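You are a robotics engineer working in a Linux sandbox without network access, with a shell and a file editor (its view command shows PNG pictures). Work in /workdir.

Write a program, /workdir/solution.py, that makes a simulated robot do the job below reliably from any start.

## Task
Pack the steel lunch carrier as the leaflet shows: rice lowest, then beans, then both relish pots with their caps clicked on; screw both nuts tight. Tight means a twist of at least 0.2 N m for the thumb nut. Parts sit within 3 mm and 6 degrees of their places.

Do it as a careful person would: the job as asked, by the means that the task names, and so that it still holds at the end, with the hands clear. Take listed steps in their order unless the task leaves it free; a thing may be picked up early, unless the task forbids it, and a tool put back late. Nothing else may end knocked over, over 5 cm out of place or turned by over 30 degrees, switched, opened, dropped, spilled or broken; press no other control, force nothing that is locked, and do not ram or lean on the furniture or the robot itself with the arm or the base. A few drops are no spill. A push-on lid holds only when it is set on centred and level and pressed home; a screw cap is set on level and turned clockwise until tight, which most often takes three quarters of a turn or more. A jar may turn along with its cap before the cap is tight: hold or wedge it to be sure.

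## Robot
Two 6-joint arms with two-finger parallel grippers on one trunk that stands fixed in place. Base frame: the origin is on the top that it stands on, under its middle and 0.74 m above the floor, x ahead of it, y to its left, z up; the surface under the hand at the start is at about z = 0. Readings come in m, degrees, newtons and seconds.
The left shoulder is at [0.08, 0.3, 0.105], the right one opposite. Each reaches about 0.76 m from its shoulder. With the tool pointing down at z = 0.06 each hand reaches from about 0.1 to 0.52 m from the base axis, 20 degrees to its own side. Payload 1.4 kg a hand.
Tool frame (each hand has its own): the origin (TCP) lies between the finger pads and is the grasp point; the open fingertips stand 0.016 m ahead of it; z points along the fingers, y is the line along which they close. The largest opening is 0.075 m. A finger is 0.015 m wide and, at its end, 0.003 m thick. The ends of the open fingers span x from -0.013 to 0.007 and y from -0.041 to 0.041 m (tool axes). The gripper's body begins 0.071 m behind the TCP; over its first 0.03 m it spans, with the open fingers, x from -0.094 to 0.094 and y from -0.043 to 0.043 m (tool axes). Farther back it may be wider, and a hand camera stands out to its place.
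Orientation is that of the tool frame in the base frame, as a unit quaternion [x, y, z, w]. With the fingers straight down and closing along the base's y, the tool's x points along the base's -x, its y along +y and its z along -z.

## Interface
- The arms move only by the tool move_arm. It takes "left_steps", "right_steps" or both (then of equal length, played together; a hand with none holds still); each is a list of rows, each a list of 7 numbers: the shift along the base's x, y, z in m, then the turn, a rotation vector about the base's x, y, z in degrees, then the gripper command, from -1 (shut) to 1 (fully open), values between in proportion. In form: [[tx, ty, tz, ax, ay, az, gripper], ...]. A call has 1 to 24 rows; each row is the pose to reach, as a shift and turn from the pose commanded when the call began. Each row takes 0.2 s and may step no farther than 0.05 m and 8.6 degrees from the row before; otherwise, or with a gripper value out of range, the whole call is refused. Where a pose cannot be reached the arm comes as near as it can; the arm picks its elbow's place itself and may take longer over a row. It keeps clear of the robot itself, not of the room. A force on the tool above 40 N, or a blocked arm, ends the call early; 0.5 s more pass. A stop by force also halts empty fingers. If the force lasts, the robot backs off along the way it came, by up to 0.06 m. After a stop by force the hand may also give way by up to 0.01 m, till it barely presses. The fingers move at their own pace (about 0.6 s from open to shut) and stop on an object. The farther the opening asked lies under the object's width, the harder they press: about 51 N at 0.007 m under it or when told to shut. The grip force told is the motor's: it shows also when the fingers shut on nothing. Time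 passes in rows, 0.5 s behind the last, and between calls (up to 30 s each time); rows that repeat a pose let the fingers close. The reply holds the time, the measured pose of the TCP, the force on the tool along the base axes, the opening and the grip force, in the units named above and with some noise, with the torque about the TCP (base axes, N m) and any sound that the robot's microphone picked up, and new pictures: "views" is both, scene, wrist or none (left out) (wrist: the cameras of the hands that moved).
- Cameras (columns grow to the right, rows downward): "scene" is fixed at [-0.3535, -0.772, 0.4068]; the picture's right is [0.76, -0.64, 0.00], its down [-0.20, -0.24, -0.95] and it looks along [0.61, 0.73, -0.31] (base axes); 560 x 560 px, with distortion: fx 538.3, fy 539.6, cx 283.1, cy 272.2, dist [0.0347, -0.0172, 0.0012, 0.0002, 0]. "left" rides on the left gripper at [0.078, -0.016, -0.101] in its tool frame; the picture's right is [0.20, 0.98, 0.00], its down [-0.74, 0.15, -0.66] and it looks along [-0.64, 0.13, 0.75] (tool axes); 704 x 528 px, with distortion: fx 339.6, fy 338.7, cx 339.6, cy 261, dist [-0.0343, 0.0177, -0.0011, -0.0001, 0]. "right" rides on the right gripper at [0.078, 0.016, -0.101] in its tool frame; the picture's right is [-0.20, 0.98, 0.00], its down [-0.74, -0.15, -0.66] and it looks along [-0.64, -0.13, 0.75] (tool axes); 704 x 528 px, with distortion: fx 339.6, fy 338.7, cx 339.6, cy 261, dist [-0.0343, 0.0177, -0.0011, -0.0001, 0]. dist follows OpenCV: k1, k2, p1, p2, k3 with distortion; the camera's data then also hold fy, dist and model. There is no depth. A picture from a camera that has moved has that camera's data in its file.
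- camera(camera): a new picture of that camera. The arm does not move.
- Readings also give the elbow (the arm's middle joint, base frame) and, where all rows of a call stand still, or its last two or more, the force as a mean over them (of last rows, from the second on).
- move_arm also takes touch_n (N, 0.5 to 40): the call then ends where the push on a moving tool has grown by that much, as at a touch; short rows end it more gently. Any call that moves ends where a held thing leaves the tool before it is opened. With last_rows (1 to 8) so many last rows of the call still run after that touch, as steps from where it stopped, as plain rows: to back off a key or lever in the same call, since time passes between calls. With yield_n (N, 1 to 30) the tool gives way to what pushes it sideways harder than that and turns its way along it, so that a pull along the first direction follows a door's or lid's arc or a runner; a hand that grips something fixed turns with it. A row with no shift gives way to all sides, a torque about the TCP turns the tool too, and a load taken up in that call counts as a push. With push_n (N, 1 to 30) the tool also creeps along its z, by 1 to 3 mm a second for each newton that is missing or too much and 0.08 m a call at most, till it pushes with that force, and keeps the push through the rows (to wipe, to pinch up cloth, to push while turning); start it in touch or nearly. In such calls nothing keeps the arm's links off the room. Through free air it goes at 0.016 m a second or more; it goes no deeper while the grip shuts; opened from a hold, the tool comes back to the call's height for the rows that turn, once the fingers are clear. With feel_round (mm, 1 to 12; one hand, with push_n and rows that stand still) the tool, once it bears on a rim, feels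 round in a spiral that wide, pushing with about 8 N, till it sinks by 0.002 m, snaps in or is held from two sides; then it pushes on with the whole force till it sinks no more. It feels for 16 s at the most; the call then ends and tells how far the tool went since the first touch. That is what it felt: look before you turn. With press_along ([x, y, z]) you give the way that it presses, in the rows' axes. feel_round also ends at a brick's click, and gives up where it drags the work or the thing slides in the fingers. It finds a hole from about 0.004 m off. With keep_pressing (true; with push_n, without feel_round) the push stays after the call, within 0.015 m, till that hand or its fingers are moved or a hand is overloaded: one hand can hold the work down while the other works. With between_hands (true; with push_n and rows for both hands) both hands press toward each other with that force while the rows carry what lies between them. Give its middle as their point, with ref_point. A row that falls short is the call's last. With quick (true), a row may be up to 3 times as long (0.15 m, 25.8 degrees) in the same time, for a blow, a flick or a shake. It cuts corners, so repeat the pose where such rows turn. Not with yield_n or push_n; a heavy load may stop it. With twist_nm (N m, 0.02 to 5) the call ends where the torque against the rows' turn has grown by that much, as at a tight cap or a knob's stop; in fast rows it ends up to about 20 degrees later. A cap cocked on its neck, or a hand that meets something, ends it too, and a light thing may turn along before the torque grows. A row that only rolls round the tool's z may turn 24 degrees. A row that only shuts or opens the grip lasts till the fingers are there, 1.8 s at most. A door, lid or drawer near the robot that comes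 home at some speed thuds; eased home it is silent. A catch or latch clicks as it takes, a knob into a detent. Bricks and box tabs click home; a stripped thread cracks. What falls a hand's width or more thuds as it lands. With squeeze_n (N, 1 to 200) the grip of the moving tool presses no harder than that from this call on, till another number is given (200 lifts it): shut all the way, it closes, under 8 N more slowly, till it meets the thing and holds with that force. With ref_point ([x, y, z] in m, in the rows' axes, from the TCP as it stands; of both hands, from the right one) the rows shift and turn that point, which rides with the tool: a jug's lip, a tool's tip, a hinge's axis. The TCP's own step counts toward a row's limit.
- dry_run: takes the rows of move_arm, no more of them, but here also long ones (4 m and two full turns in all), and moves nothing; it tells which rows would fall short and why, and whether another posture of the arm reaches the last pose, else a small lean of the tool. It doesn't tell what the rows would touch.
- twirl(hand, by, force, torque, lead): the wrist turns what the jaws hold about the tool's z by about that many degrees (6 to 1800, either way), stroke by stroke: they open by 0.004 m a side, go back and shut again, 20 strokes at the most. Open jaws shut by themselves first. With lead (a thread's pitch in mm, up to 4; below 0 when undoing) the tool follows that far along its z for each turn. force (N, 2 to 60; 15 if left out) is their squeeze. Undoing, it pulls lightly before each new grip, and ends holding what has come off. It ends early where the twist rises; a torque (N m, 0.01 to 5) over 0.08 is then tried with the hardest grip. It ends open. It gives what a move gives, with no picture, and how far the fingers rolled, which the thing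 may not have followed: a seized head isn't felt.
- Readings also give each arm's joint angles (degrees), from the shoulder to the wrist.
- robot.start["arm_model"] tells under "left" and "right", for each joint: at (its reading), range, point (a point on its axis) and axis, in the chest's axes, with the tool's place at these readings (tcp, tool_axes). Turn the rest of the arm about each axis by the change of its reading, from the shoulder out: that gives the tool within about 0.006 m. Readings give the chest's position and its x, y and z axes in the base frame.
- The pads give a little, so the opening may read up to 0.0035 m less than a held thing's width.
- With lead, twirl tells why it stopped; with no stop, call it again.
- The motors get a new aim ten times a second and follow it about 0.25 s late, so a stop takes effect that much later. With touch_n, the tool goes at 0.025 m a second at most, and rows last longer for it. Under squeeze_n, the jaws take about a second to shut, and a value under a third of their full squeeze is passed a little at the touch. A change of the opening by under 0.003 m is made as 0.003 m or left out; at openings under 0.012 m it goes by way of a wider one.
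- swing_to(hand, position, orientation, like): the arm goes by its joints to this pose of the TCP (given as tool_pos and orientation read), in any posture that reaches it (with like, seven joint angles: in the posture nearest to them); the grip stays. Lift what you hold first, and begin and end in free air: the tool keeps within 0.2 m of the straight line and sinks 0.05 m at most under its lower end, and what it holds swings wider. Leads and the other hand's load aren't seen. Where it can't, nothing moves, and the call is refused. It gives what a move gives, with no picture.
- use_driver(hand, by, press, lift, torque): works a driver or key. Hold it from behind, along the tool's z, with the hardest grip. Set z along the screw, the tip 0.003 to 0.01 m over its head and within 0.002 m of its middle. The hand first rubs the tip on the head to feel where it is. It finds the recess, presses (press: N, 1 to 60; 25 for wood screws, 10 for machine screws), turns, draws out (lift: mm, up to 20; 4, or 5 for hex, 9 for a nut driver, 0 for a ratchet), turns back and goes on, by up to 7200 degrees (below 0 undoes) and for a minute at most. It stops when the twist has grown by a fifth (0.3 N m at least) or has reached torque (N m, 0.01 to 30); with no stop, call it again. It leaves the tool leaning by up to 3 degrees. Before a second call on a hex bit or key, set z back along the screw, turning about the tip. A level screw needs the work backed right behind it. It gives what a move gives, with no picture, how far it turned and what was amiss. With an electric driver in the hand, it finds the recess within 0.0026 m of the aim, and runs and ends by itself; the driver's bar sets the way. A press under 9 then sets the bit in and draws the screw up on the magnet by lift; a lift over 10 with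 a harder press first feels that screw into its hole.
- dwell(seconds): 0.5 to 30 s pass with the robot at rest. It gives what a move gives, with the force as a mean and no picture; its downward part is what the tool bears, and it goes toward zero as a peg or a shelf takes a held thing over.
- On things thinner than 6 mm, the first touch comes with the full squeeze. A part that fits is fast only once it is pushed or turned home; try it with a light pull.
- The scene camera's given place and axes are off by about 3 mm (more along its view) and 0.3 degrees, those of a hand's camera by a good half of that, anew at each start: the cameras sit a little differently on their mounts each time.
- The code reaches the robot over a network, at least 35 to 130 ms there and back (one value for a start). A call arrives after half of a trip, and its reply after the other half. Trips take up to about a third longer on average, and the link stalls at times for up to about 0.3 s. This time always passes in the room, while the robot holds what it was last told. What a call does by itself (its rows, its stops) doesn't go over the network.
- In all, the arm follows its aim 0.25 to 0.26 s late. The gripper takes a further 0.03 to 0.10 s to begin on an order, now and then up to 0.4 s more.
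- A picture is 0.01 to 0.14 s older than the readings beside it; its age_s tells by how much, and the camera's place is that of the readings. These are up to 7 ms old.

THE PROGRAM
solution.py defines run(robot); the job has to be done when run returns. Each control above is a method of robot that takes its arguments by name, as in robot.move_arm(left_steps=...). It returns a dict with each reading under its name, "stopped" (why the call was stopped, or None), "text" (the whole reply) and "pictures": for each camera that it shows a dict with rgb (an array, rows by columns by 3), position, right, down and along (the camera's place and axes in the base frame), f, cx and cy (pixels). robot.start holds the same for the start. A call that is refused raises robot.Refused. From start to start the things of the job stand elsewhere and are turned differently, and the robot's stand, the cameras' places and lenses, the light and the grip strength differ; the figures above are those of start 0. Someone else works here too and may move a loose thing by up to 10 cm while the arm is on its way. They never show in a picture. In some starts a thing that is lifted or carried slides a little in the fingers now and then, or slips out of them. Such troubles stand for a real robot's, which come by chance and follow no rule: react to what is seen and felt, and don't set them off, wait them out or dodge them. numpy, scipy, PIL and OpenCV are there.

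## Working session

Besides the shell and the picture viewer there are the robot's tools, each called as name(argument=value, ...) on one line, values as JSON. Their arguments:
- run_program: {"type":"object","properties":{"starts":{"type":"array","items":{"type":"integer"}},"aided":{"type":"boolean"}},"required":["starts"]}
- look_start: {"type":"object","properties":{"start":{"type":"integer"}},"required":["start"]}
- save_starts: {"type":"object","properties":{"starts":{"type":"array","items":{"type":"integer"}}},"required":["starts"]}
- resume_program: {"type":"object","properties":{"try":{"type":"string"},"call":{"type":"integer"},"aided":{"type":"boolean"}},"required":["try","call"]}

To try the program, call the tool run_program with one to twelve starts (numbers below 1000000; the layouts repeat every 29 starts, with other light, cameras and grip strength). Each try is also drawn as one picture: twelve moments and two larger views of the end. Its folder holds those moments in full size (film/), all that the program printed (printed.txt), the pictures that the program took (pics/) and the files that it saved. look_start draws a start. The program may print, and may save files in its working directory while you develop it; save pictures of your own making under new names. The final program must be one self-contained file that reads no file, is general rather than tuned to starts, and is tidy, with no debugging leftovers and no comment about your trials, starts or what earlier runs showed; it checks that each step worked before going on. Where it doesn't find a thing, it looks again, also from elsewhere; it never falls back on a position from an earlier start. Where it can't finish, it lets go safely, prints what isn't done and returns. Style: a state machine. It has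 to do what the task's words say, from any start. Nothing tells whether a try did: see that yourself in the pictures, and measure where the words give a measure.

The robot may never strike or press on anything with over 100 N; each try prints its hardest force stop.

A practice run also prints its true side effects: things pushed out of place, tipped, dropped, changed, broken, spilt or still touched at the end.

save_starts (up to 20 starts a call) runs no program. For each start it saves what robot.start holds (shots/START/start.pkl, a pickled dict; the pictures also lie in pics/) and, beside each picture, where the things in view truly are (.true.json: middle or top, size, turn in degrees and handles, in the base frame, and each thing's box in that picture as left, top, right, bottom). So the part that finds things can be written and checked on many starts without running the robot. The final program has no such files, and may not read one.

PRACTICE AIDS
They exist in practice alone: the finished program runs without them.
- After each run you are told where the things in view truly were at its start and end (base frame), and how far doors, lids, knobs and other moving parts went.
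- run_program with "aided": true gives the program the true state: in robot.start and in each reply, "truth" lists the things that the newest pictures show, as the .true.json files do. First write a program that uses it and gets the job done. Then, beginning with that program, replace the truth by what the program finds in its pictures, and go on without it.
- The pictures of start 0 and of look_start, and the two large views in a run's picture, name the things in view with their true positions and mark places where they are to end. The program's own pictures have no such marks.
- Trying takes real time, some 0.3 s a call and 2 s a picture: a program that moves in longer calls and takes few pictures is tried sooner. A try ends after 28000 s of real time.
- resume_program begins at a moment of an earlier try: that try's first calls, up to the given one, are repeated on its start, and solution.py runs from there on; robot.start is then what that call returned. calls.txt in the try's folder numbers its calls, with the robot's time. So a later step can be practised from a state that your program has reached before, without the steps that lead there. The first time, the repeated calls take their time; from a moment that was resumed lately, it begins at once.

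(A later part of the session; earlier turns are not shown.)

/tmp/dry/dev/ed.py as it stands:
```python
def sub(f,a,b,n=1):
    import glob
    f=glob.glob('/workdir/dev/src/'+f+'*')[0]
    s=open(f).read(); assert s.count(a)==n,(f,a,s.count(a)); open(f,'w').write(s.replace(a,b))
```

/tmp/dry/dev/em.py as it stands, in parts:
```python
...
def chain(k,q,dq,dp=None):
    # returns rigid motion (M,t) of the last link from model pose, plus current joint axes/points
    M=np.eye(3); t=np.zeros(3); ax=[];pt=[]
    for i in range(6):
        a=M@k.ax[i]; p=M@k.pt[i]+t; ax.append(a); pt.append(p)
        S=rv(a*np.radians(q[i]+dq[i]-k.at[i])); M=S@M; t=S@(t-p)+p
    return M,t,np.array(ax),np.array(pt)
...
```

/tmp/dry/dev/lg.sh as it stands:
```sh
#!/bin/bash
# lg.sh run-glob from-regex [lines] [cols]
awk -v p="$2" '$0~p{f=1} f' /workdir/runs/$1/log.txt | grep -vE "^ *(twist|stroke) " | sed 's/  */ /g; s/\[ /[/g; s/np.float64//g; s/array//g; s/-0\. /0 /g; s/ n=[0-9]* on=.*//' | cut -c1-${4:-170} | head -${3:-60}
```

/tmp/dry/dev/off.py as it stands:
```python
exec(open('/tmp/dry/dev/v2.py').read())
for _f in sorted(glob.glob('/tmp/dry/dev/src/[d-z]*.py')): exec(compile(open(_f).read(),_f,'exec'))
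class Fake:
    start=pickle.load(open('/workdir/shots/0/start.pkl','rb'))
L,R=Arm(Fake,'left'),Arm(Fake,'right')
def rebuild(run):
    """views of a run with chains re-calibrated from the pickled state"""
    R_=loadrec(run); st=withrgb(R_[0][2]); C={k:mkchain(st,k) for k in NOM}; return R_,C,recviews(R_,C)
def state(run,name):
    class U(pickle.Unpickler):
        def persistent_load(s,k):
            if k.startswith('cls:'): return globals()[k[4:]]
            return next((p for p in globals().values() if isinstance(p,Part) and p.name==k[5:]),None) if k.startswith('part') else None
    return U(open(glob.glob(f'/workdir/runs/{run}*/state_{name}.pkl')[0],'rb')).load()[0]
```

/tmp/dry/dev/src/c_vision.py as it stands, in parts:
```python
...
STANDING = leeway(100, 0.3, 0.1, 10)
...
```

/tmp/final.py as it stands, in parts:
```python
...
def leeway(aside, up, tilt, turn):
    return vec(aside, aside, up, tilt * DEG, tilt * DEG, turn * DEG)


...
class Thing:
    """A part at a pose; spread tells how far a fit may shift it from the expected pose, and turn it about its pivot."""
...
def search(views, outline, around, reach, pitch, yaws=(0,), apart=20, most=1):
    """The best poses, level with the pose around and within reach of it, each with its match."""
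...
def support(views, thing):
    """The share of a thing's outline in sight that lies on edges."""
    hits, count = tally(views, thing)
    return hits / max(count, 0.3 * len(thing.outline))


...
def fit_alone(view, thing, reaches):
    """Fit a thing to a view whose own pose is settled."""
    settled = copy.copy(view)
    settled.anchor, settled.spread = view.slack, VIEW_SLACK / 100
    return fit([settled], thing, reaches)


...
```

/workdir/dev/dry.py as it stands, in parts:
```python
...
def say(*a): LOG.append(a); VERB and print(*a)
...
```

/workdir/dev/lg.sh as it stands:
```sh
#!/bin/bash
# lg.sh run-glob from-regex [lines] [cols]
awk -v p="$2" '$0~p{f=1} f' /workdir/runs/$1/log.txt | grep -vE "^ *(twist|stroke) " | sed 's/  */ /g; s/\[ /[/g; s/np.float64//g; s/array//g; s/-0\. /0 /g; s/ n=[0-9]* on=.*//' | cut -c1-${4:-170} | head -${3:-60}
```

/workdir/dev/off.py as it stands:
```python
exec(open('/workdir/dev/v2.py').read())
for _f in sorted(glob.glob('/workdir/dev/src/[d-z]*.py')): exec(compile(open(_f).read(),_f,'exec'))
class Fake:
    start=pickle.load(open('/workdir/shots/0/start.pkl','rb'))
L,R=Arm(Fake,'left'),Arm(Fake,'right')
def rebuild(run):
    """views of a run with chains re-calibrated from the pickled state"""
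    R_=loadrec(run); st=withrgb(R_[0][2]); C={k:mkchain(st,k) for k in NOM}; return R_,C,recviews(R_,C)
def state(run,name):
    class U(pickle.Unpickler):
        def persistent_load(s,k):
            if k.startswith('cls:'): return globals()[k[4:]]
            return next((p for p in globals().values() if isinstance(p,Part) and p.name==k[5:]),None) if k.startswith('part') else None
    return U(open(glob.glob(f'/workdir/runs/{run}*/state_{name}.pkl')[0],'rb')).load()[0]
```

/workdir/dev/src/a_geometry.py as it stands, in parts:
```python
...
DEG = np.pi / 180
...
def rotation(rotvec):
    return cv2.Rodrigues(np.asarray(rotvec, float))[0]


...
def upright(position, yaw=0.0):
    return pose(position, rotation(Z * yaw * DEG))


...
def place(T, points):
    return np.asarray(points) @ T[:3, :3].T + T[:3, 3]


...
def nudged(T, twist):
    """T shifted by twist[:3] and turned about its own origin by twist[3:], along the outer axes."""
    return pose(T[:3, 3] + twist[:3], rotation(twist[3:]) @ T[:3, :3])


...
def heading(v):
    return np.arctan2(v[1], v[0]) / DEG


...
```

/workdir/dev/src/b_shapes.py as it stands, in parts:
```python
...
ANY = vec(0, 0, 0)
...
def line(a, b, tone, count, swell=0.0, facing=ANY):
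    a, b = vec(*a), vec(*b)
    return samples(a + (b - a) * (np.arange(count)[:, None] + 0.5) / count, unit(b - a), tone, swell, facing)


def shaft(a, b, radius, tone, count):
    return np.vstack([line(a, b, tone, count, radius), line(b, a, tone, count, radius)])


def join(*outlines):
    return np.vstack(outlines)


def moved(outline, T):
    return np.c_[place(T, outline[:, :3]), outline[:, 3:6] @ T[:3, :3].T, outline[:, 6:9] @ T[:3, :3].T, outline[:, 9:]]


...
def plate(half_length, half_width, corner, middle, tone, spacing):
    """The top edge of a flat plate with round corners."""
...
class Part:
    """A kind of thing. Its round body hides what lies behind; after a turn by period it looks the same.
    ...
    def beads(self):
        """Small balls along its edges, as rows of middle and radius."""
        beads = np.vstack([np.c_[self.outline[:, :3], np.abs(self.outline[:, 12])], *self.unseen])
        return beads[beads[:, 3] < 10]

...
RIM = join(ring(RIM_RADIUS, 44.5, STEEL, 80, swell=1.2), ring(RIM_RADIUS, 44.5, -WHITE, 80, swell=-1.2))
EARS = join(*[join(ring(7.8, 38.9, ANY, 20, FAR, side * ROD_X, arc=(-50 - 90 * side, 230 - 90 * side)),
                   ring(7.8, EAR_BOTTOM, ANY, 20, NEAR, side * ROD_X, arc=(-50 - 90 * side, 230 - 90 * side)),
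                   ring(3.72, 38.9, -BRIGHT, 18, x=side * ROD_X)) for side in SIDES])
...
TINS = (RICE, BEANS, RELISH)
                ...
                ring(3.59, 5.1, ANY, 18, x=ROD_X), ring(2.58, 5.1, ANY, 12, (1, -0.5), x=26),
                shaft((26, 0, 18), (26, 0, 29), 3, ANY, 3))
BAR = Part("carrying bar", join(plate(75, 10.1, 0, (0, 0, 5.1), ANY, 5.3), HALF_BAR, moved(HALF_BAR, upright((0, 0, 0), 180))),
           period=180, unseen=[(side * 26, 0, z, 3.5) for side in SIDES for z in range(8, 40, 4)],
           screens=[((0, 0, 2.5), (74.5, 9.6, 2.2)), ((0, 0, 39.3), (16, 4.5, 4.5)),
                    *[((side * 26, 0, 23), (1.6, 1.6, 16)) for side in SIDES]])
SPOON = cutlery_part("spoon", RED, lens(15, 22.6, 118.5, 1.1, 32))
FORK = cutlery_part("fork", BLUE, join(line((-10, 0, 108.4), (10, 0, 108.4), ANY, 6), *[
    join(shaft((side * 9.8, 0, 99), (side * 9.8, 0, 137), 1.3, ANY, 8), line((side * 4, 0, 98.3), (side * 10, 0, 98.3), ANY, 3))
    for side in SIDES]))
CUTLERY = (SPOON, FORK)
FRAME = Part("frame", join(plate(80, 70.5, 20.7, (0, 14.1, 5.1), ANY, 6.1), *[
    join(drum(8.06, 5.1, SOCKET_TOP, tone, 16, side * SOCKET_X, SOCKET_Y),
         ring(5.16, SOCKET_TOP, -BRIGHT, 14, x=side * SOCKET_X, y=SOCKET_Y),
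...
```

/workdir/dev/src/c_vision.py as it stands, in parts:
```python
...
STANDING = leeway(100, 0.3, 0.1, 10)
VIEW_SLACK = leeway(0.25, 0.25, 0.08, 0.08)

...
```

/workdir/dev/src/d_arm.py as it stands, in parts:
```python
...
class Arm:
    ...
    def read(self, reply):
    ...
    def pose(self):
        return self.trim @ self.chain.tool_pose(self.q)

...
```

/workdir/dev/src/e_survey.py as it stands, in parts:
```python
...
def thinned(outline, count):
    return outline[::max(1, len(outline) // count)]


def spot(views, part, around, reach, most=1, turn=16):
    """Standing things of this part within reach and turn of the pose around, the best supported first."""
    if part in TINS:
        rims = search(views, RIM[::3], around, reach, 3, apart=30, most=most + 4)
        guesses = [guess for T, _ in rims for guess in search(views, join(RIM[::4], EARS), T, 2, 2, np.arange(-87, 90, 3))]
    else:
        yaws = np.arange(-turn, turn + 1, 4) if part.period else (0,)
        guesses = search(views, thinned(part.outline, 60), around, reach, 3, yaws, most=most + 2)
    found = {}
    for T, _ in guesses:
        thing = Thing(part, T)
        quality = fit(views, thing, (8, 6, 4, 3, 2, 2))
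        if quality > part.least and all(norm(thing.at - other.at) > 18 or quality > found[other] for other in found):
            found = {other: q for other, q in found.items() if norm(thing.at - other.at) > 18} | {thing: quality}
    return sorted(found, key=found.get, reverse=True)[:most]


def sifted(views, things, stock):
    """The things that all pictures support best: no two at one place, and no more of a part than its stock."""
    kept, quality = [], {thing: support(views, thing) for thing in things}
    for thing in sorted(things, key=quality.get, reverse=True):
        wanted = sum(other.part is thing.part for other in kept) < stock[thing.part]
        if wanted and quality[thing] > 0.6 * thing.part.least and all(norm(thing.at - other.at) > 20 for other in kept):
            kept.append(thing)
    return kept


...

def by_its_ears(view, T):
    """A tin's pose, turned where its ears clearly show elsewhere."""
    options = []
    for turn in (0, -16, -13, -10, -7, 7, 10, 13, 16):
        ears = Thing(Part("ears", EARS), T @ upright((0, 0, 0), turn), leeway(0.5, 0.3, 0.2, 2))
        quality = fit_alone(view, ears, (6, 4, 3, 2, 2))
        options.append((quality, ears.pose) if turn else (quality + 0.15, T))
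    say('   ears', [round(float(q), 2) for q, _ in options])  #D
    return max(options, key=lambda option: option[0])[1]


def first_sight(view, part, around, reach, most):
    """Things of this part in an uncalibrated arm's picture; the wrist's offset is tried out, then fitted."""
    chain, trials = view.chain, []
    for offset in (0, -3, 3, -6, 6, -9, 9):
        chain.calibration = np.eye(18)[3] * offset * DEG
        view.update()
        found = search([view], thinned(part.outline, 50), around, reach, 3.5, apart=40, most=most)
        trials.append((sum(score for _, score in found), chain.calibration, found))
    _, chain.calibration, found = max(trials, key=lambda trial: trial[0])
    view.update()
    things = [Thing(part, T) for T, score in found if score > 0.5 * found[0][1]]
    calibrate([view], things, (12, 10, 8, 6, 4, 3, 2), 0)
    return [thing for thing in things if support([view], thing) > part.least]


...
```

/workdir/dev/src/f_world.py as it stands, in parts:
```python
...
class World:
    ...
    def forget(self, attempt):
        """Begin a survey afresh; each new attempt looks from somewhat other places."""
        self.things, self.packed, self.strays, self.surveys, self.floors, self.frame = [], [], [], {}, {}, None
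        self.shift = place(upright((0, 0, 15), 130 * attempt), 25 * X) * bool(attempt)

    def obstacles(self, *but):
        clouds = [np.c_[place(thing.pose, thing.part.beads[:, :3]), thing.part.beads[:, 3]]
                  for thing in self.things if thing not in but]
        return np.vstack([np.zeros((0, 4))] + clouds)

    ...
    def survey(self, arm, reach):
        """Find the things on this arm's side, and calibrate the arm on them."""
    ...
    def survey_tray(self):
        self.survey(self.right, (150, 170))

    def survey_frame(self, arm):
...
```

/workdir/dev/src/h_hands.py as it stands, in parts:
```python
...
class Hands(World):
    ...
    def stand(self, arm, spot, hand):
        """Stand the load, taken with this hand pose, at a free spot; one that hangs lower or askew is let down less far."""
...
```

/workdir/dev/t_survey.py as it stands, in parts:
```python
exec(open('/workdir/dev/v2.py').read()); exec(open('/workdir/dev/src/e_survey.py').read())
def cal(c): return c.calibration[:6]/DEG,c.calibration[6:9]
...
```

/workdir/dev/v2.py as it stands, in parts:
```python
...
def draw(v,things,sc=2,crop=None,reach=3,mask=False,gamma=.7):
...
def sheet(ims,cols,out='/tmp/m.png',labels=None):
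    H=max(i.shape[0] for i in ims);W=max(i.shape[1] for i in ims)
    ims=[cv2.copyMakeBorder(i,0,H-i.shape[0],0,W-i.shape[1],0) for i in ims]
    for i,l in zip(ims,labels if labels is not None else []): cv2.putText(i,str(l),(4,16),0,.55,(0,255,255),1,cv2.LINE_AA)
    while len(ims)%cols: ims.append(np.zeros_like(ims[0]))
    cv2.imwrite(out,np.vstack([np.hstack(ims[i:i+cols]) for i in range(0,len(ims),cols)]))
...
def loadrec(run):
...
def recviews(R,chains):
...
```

```bash
cd /workdir/dev; for r in 054 055 056 057; do ./lg.sh "${r}*" 'resume' 170 150 | grep -E "resume|TROUBLE|set|push|feel|down 0|PLACED|heard"; done
```

```text
resume 049_start115 s10 353 607.5 607.5
 set [0.37 0.1 -0.31 0.29 0.1 -0.36]
 push [-0.43 0.27 -0.97 0.22 0.28 -0.48] [0.1 -0.5 0.5]
 down 0 [-0.43 0.27 -0.97 0.22 0.28 -0.48] [0.1 -0.5 0.5]
 PLACED carrying bar [0.9, 0.79, 0.51] [-1.14 -0.74 0.01 -0.02 0.5 -0.08] ('TRUE', ([-0.2, 0.1, 150. ]), -1, 0)
resume 049_start121 s10 350 570.0 570.0
 set [-0.03 0.09 0.75 -0.41 0.11 0.48]
 push [-0.03 0.81 3.51 -0.1 0.81 5.17] [-1.2 1. 3.4]
 feel 0.17 [-0.39 0.48 4.28 -0.32 0.48 4.35] [-1.1 -3.4 0.3]
 feel 0.42 [-0.96 0.53 4.69 -0.6 0.51 4.64] [1.5 -1.1 2.1]
 feel 0.67 [-1.78 -1.42 2.18 -2.27 -1.4 0.94] [2.2 1.2 0.4]
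 feel 0.92 [-0.39 -1.24 -0.54 -0.96 -1.2 -1.07] [-1.8 -0.5 -0.8]
 down 0 [-0.39 -1.24 -0.54 -0.96 -1.2 -1.07] [-1.8 -0.5 -0.8]
 PLACED carrying bar [0.85, 0.79, 0.5] [-0.19 -1.21 -0.05 0.32 0.17 0.16] ('TRUE', ([0. , -0.9, 150. ]), 0, 0)
resume 049_start116 s5 190 310.4 310.4
 set [-0.38 0.07 0.21]
 push [2.07 2.81 3.72] [-2.1 -0.1 3.6]
 feel 0.17 [2.08 1.48 3.66] [-1.2 -1.1 0.2]
 feel 0.42 [2.15 0.85 3.53] [2.1 0.9 3.3]
 feel 0.67 [1.86 -0.92 3.39] [-0.1 1.8 1.8]
 feel 0.92 [2.37 -0.76 3.71] [-2. 0.2 0.9]
 feel 1.17 [2.28 0.48 3.82] [0. -1.3 1.9]
 feel 1.42 [0.47 0.77 3.24] [2.4 1.5 1.2]
 feel 1.67 [0.57 -1.97 3.57] [-1.3 1.1 -0.6]
 feel 1.92 [2.47 -0.96 3.79] [-2.6 -0.3 1.7]
 feel 2.17 [2.7 1.17 3.78] [4.4 -0.8 5. ]
 feel 2.42 [-0.79 0.27 2.72] [2.1 1. 2.2]
 feel 2.67 [0.1 -0.08 1.58] [0.1 3.4 0.8]
 feel 2.92 [1.41 1.02 -0.14] [-3.5 2.2 -0.4]
 down 0 [1.41 1.02 -0.14] [-3.5 2.2 -0.4]
 PLACED left relish pot [0.76, 0.67, 0.17] [1.42 0.57 0.2 -0.6 0.24 0. ] ('TRUE', ([-22., 1., 105.]), -66, 0)
resume 049_start117 s7 240 415.0 415.0
 set [0.17 -0.21 -0.71]
 push [0.23 0.29 6.02] [0.6 -1.1 3.8]
 feel 0.17 [-0.84 -1.29 3.14] [-0.1 -1.4 0.8]
 push [-1.53 -2.01 2.64] [2. 1.4 3.7]
 push [-1.64 -2.95 1.43] [-0.1 -0.1 6.1]
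 down 0 [-1.64 -2.95 1.43] [-0.1 -0.1 6.1]
 # 274 move_arm {'heard': 'snap'}
 PLACED cap of the left relish pot [0.89, 0.76, 0.74] [-0.77 0.17 0.92 0.77 -0.32 0. ] ('TRUE', ([-22.3, -1.5, 123. ]), -79, 0)
```

```bash
cd /workdir/dev; cp -r src src_v2; sed -n 100,200p src/a_geometry.py; cat > blk.py <<'E'
exec(open('/workdir/dev/off.py').read())
W=state('049_start124','s0'); R_=loadrec('049_start124'); V=recviews(R_[:40],{'right':W.right.chain})
sp=[t for t in W.things if t.part in CUTLERY]; print([t.at for t in sp], W.right.chain.foot)
mid=(sp[0].at+sp[1].at)/2; T=upright(mid,heading(sp[0].at-sp[1].at))
B=Thing(Part('b',join(plate(41,17,0,(0,0,30),ANY,4),plate(41,17,0,(0,0,0),ANY,4))),T)
sheet([draw(v,[B],sc=2,crop=500) for v in V[:3]],3)
E
python3 blk.py
```

```text
def picture_pose(picture):
    return tidy_pose(vec(*picture["position"]) * 1000, np.transpose([picture[axis] for axis in ("right", "down", "along")]))


def read_pose(reply, side):
    return pose(vec(*reply[side + "_tool_pos"]) * 1000, Rotation.from_quat(reply[side + "_orientation"]).as_matrix())


def hand_pose(position, yaw=0.0, pitch=0.0):
    """Fingers down, the camera looking toward yaw; pitch swings the fingers that way too."""
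    return pose(position, rotation(Z * yaw * DEG) @ rotation(Y * (180 - pitch) * DEG))


# ---------------------------------------------------------------- arm kinematics

class Chain:
    """One arm's joints, and the calibration that turns motor readings into true poses.

    The calibration holds six joint offsets, a shift and a turn of the arm's foot,
    and a shift and a turn of the camera on its mount.
    """

    SPREAD = np.r_[vec(.7, .5, .5, 6, 3, 3) * DEG, 25, 12, 12, vec(.3, .3, .1) * DEG, .5, .5, .5, vec(.2, .2, .2) * DEG]
    FOOT_PITCH = -0.55 * DEG

    def __init__(self, start, side):
        model = start["arm_model"][side]
        self.real = [i for i, (low, high) in enumerate(model["range"]) if high > low]
        chest = vec(*start["chest position"])
        self.at = np.array(model["at"])[self.real] * DEG
        self.low, self.high = np.array(model["range"])[self.real].T * DEG
        self.points = (np.array(model["point"])[self.real] + chest) * 1000
        self.axes = unit(np.array(model["axis"])[self.real])
        self.tool = tidy_pose((chest + model["tcp"]) * 1000, np.transpose(model["tool_axes"]))
        self.foot = self.points[0] * vec(1, 1, 0)
        self.mount = inverse(self.tool) @ picture_pose(start["pictures"][side])
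        self.calibration = np.zeros(18)

    @staticmethod
    def bend(q):
        """How the joints give under the arm's own weight."""
        return vec(0, 0.3 * np.sin(q[1]), 0.55, 1.25 * np.sin(q[1:4].sum()), 0.95 * np.cos(q[4]), 0) * DEG

    def forward(self, q, true=True):
        """The tool's pose, with the joints' axes and a point on each."""
        T = np.eye(4)
        if true:
            q = q + self.bend(q) + self.calibration[:6]
            T = shifted(turned_about(self.foot, self.calibration[9:12] + Y * self.FOOT_PITCH), self.calibration[6:9])
        axes, points = self.axes.copy(), self.points.copy()
        for i in range(6):
            axes[i], points[i] = T[:3, :3] @ axes[i], place(T, points[i])
            T = T @ turned_about(self.points[i], self.axes[i] * (q[i] - self.at[i]))
        return T @ self.tool, axes, points

    def tool_pose(self, q, true=True):
        return self.forward(q, true)[0]

    @staticmethod
    def jacobian(point, axes, points):
        return np.r_[np.cross(axes, point - points).T, axes.T]

    def solve(self, goal, q, true=True):
        """Joint angles for a tool pose, heedless of the limits; None where it is out of reach."""
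        weight = vec(1, 1, 1, 200, 200, 200)
        for _ in range(30):
            T, axes, points = self.forward(q, true)
            error = between(T, goal) * weight
            if norm(error) < 0.01:
                return q
            J = self.jacobian(T[:3, 3], axes, points) * weight[:, None]
            step = np.linalg.solve(J.T @ J + np.eye(6), J.T @ error)
            q = q + step / max(1, np.abs(step).max() / 0.5)
        return None

    def margin(self, q):
        """Degrees left to the nearest joint limit."""
        return -np.inf if q is None else min((q - self.low).min(), (self.high - q).min()) / DEG

    @property
    def camera_on_tool(self):
        return nudged(self.mount, self.calibration[12:])

    def camera_pose(self, q):
        return self.tool_pose(q) @ self.camera_on_tool

    def camera_jacobian(self, q):
        """How the calibration nudges the camera."""
        T, axes, points = self.forward(q)
        eye = place(T, self.mount[:3, 3])
        J = np.zeros((6, 18))
        J[:, :6] = self.jacobian(eye, axes, points)
        J[:3, 6:9] = np.eye(3)
        J[:, 9:12] = self.jacobian(eye, np.eye(3), self.foot)
        J[:3, 12:15] = J[3:, 15:] = T[:3, :3]
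        return J
[array([ 321.9 , -415.12,    8.03]), array([ 322.34, -365.27,    8.07])] [  60.1 -300.1    0. ]
```

View /tmp/m.png

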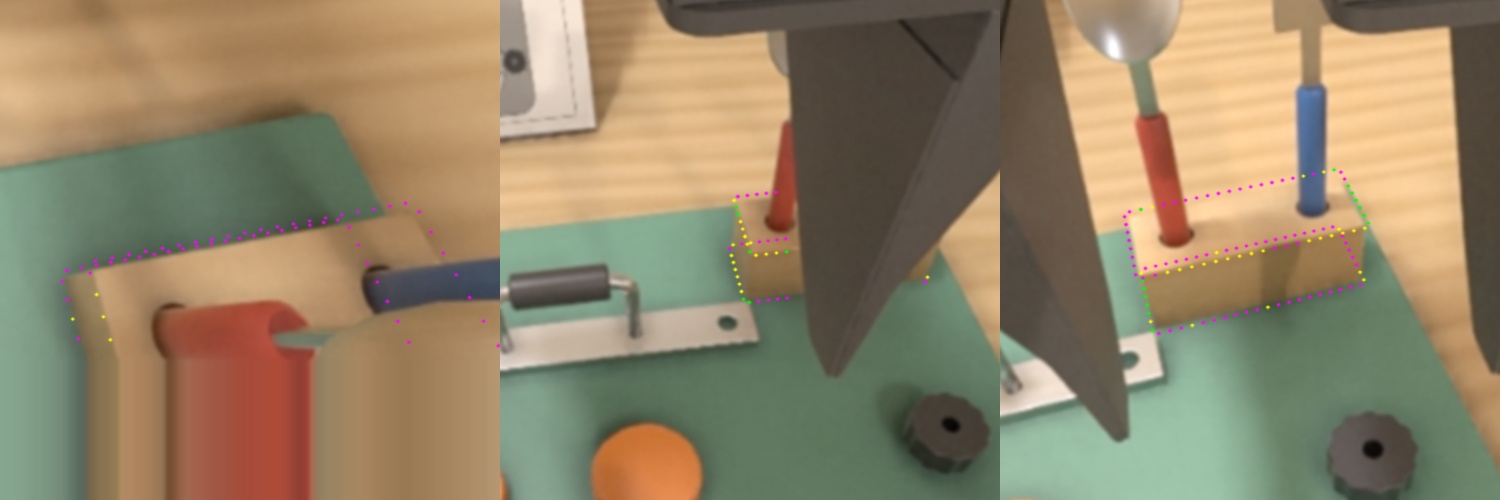

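```bash
cd /workdir/dev; python3 - <<'E'
from ed import sub
# ---- shapes
sub('b_','''                shaft((26, 0, 18), (26, 0, 29), 3, ANY, 3))
''','''                shaft((26, 0, 18), (26, 0, 29), 3, ANY, 3), line((-75, 10.1, 0), (75, 10.1, 0), ANY, 14, facing=Y - Z))
ON_ITS_SIDE = pose(Z * 10.5, rotation(X * 95.7 * DEG))
''')
sub('b_','''CUTLERY = (SPOON, FORK)
''','''CUTLERY = (SPOON, FORK)
BLOCK_EDGES = join(*[plate(41, 15.5, 0, Z * z, ANY, 8) for z in (5, 30)])[:, :3]
''')
# ---- spotting
s=open('src/e_survey.py').read()
a=s.index("def spot(views"); b=s.index("    found = {}\n")
s=s[:a]+'''def guesses(views, part, around, reach, most, turn):
    """Poses within reach and turn of the pose around at which this part may stand."""
    if part in TINS:
        rims = search(views, RIM[::3], around, reach, 3, apart=30, most=most + 4)
        return [T for rim, _ in rims for T, _ in search(views, join(RIM[::4], EARS), rim, 2, 2, np.arange(-87, 90, 3))]
    yaws = np.arange(-turn, turn + 1, 4) if part.period else (0,)
    return [T for T, _ in search(views, thinned(part.outline, 60), around, reach, 3, yaws, most=most + 2)]


def spot(views, part, around, reach, most=1, turn=16):
    """Standing things of this part within reach and turn of the pose around, the best supported first."""
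'''+s[b:]
s=s.replace("    for T, _ in guesses:\n","    for T in guesses(views, part, around, reach, most, turn):\n")
s=s.replace('''def sifted(''','''def spot_fallen(view, part, around, reach):
    """Things of this part that may have come to rest level, askew or (the bar) on its side, each with its support."""
    starts = guesses([view], part, around, reach, 3, 88)
    if part is BAR:
        toppled = replace(part, outline=moved(part.outline, ON_ITS_SIDE))
        starts += [T @ ON_ITS_SIDE for T in guesses([view], toppled, around, reach, 3, 180)]
    leans = [np.r_[Z * 4, rotation(Z * way * DEG) @ X * 12 * DEG] for way in range(0, 360, 60)]
    tries = [(np.zeros(6), STANDING, 0.05)] + [(lean, FALLEN, 0) for lean in (np.zeros(6), *leans)]
    found, blockers = [], view.blockers
    for T, (lean, spread, bonus) in itertools.product(starts, tries):
        thing = Thing(part, nudged(T, lean), spread)
        view.blockers = [*blockers, thing]
        quality = fit_alone(view, thing, (12, 9, 6, 4, 3, 2, 2))
        if -3 < place(thing.pose, part.beads[:, :3])[:, 2].min() < 25:
            found.append((quality + bonus, thing))
    view.blockers = blockers
    return found


def sifted(''')
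a=s.index("def by_its_ears"); b=s.index("def first_sight")
s=s[:a]+'''def by_its_ears(view, T):
    """A tin's pose, turned where its ears clearly show elsewhere, and how well they show."""
    options = []
    for turn in range(-84, 90, 6):
        ears = Thing(Part("ears", EARS), T @ upright((0, 0, 0), turn), leeway(0.5, 0.3, 0.2, 3))
        options.append((fit_alone(view, ears, (8, 6, 4, 3, 2, 2)), ears.pose if turn else T, turn))
    say('   ears', [(round(float(q), 2), t) for q, _, t in options if q > 0.25 or not t])  #D
    quality, T, _ = max(options, key=lambda option: option[0] + 0.15 * (option[2] == 0))
    return T, quality


'''+s[b:]
open('src/e_survey.py','w').write(s)
sub('c_','''VIEW_SLACK = leeway''','''FALLEN = leeway(100, 8, 10, 10)
VIEW_SLACK = leeway''')
# ---- world
sub('f_','''        self.shift = place(''','''        self.fixtures = np.zeros((0, 4))
        self.shift = place(''')
sub('f_','np.vstack([np.zeros((0, 4))] + clouds)','np.vstack([self.fixtures] + clouds)')
sub('f_','''        self.survey(self.right, (150, 170))
''','''        """Find the small parts; the block that holds the cutlery is where that stands."""
        _, found = self.survey(self.right, (150, 170))
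        first, second = (thing.at for thing in found if thing.part in CUTLERY)
        self.fixtures = np.c_[place(upright((first + second) / 2, heading(first - second)), BLOCK_EDGES), np.ones(len(BLOCK_EDGES))]
''')
E
grep -n "by_its_ears" src/*.py; cat dry.py; cat drym.py
```

```text
src/e_survey.py:74:def by_its_ears(view, T):
src/h_hands.py:56:            thing.pose = by_its_ears(view, thing.pose)
src/i_packer.py:160:            thing.pose = by_its_ears(view, thing.pose)
# kinematics-only run of the state machine on saved layouts
exec(open('/workdir/dev/off.py').read())
LOG=[]
def say(*a): LOG.append(a); VERB and print(*a)
VERB=os.environ.get('V'); drawn=checkpoint=lambda *a:None; force=chance=truth=lambda *a:''
NAMES={'rice tin':RICE,'bean tin':BEANS,'relish tin':RELISH,'dished tin lid':LID,'relish pot':POT,'relish pot cap':CAP,'thumb nut':NUT,'carrying bar':BAR,'red lunch spoon':SPOON,'blue lunch fork':FORK}
class FR:
    n=0
    class Refused(Exception): pass
def play(s,path,touching=False,**o):
    for q in path:
        if s.room(q)<-3: say('BODY',s.room(q)); s.reply={'stopped':None}; return False
        s.q=s.aim=q
    s.robot.n+=1; s.robot.rows+=len(path); s.twist=.5 if o.get('twist_nm',0)>.3 else 0; s.heard+='snap'; return True
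def grip(s,opening,**o): s.opening=opening; s.width=opening or (np.mean(s.widths) if s.load else 0)
Arm.play=play; Arm.grip=grip; Arm.allows=lambda s,T,k:s.room(s.solve(T))>k-3
by_its_ears=lambda v,T:T; find_mount=lambda v:None; View=lambda *a:None; fit_alone=lambda *a:1
class P(Packer):
    def close_look(s,arm): arm.load and setattr(arm.load,'pose',arm.pose@arm.hold)
    def see_loose(s,*a): pass
    def see_carrier(s,arm,b): s.close_look(arm)
    def see_packed(s): s.step.thing.pose=s.seat; return True
    def find_carrier(s,arm): pass
def layout(n):
    T=[]
    for f in sorted(glob.glob(f'/workdir/shots/{n}/**/*.true.json',recursive=True)):
        d=json.load(open(f))
        for t in (d if isinstance(d,list) else d.get('things',d.get('truth'))):
            if not any(u['name']==t['name'] and norm(vec(*u['centre'])-t['centre'])<.005 for u in T): T.append(t)
    return T
def world(n,st,rng):
    r=FR(); r.start=st; r.rows=0; W=P(r); dx=-rng.uniform(-3,14)*X
    for a in (W.left,W.right): a.chain.calibration[3:6]=rng.uniform(-1,1,3)*vec(7,2.5,3)*DEG
    T=layout(n)
    for t in T:
        c=vec(*t['centre'])*1000+dx
        if t['name'] in NAMES: W.things.append(Thing(NAMES[t['name']],upright((*c[:2],8),t['yaw'])))
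        if 'frame' in t['name']: W.frame=Thing(FRAME,upright((*c[:2],0),t['yaw'])@pose((0,-14.1,0)))
    # complete the tray from its pattern
    bar=next(t for t in W.things if t.part is BAR)
    for part,xs in ((POT,((-45,-130),(23,-130))),(CAP,((-45,-62),(23,-62))),(NUT,((130,-130),(130,-62)))):
        for x,y in xs:
            B=upright(bar.at,wrap(yaw_of(bar.pose)+90,180)-90)@pose((x,y,0))
            if not any(t.part is part and norm(t.at-B[:3,3])<15 for t in W.things): W.things.append(Thing(part,B))
    for a in (W.left,W.right): W.floors[a]=cv2.convexHull(np.array([t.at[:2] for t in W.things if t.at[1]*a.chain.foot[1]>0],np.float32))
    assert len(W.things)==15,(n,[t.part.name for t in W.things])
    W.things.append(W.frame); W.packed.append(W.frame); W.rest(W.left); W.go(W.right,W.right.leaned(hand_pose(*W.FRAME_VIEWS['right'][1]))); return W
if 'LIB' not in globals():
    import io,contextlib
    S=dict(shots()); seed=int(os.environ.get('SEED',0))
    for n in map(int,sys.argv[1:]):
        if n not in S: continue
        LOG.clear(); t0=time.time(); W=world(n,S[n],np.random.default_rng(n+100*seed)); out=io.StringIO(); W.steps=W.steps[:int(os.environ.get("STEPS",99))]
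        with contextlib.redirect_stdout(sys.stdout if VERB else out): W.run(W.next_step)
        g=[(round(float(a[2]),1),a[1]) for a in LOG if a[0]=='  grasp' and a[2]<4]; c=[round(float(a[1]),1) for a in LOG if a[0]=='  carry' and a[1]<3 and a[1]!=0]
        from collections import Counter
        print(n,W.frame.at[:2].round(),round(yaw_of(W.frame.pose)),'%ds'%(time.time()-t0),'narrow',[int(a[1][0]) for a in LOG if a[0]=='  narrow'],'aside',sum(a[0]=='  spot' for a in LOG),'arc',[a[1][0]-a[1][1] for a in LOG if a[0]=='  run down'],g,c,{k[:70]:v for k,v in Counter(out.getvalue().split('\n')).items() if k and 'is packed' not in k},flush=True)
LIB=1
exec(open('/workdir/dev/dry.py').read())
import io,contextlib
from collections import Counter
S=dict(shots()); K=int(os.environ.get('K',3))
RAD={LID:52.2,POT:19,CAP:19,NUT:13}
def foot(t):
    if t.part in TINS: return [(t.at[:2],50.5)]+[(place(t.pose,(s*64,0,0))[:2],8) for s in SIDES]
    if t.part is BAR: return [(place(t.pose,(x,0,0))[:2],11) for x in range(-66,67,11)]
    if t.part in CUTLERY: return [(t.at[:2],25)]
    return [(t.at[:2],RAD[t.part])]
def cp(W):
    memo={id(p):p for p in globals().values() if isinstance(p,Part)}; memo[id(W.robot)]=W.robot
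    return copy.deepcopy(W,memo)
for n in map(int,sys.argv[1:]):
    rng=np.random.default_rng(n); W=world(n,S[n],rng); steps=W.steps
    bar=next(t for t in W.things if t.part is BAR); tray=upright(bar.at,wrap(yaw_of(bar.pose)+90,180)-90)@pose((45,-45,0))
    for k,step in enumerate(steps[:13]):
        W.steps=steps[:k+1]
        for _ in range(K if step.side=='right' else max(K//2,1)):
            V=cp(W); c=[t for t in V.things if t.part is step.part and t not in V.packed]; t=c[rng.integers(len(c))]; T0=t.pose
            for _ in range(300):
                t.pose=shifted(T0,rotation(Z*rng.uniform(0,6.3))@X*rng.uniform(25,100))
                if step.side=='left': on=all(abs(p[0]-275)<155-r*.6 and abs(p[1]-314)<192-r*.6 for p,r in foot(t))
                else: on=all((np.abs(place(inverse(tray),(*p,0))[:2])<vec(125,120)-r).all() for p,r in foot(t))
                if on and all(norm(p-q)>r+s+4 for o in V.things if o is not t and o not in V.packed for p,r in foot(t) for q,s in foot(o)): break
            else: continue
            if len(c)>1 and (k in (6,8,12) or rng.random()<.5): pass
            V.steps[k].thing=t; at=t.at.round(); out=io.StringIO(); LOG.clear()
            V.troubles=0
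            with contextlib.redirect_stdout(out): V.run(V.next_step)
            msg={a[:60]:v for a,v in Counter(out.getvalue().split('\n')).items() if a and 'is packed' not in a}
            g=[round(float(a[2]),1) for a in LOG if a[0]=='  grasp']
            if len(msg)>1 and os.environ.get("DBG"): pickle.dump(0,open("/tmp/x","wb")); print(*LOG[:14],sep="\n"); exec(os.environ["DBG"]); sys.exit()
            if msg or min(g)<2.5: print(n,step.name,at[:2],g,'aside',sum(a[0]=='  spot' for a in LOG),msg,flush=True)
            else: print('ok',step.part.name,sum(a[0]=='  spot' for a in LOG),flush=True)
        with contextlib.redirect_stdout(io.StringIO()): W.run(W.next_step)
```

```bash
cd /workdir/dev && ls && wc -l src/*.py && cat build.sh final.sh
```

```text
auto.py
ba1.py
ba2.py
bar2.py
bar3.py
blk.py
build.sh
calls.py
crop.py
cut.py
cut2.py
cut3.py
cut4.py
dq.py
dry.py
dryc.py
drym.py
e1.py
e_.py
ear1.py
ed.py
em.py
final.sh
final_v1.py
head.txt
hull.py
index.json
index.py
jumps.py
kin.py
last.sh
lastpics.sh
lg.sh
lib0.py
mont.py
nut1.py
off.py
poses_006_start1.pkl
poses_006_start9.pkl
pot1.py
rec.py
reg.py
roomfit.py
roomfit2.py
sfm.py
shapefit.py
slips.py
src
src_v2
sum.sh
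sv.py
t.py
t2.py
t3.py
t4.py
t5.py
t6.py
t_survey.py
tail.txt
v0.py
v1.py
v2.py
x1.py
x10.py
x11.py
x12.py
x13.py
x14.py
x15.py
x2.py
x3.py
x4.py
x5.py
x6.py
x7.py
x8.py
x9.py
  197 src/a_geometry.py
  211 src/b_shapes.py
  256 src/c_vision.py
  304 src/d_arm.py
  115 src/e_survey.py
  111 src/f_world.py
  119 src/g_grips.py
  199 src/h_hands.py
  501 src/i_packer.py
 2013 total
#!/bin/bash
# build.sh [dev files...]: solution.py from the sources, then any dev files
cd /workdir/dev; cat src/*.py "$@" > ../solution.py; python3 -m py_compile ../solution.py && wc -l ../solution.py
#!/bin/bash
cd /workdir/dev; (cat head.txt; cat src/*.py | grep -v '#D$'; cat tail.txt) > ${1:-../solution.py}; python3 -m py_compile ${1:-../solution.py} && wc -l ${1:-../solution.py}
```

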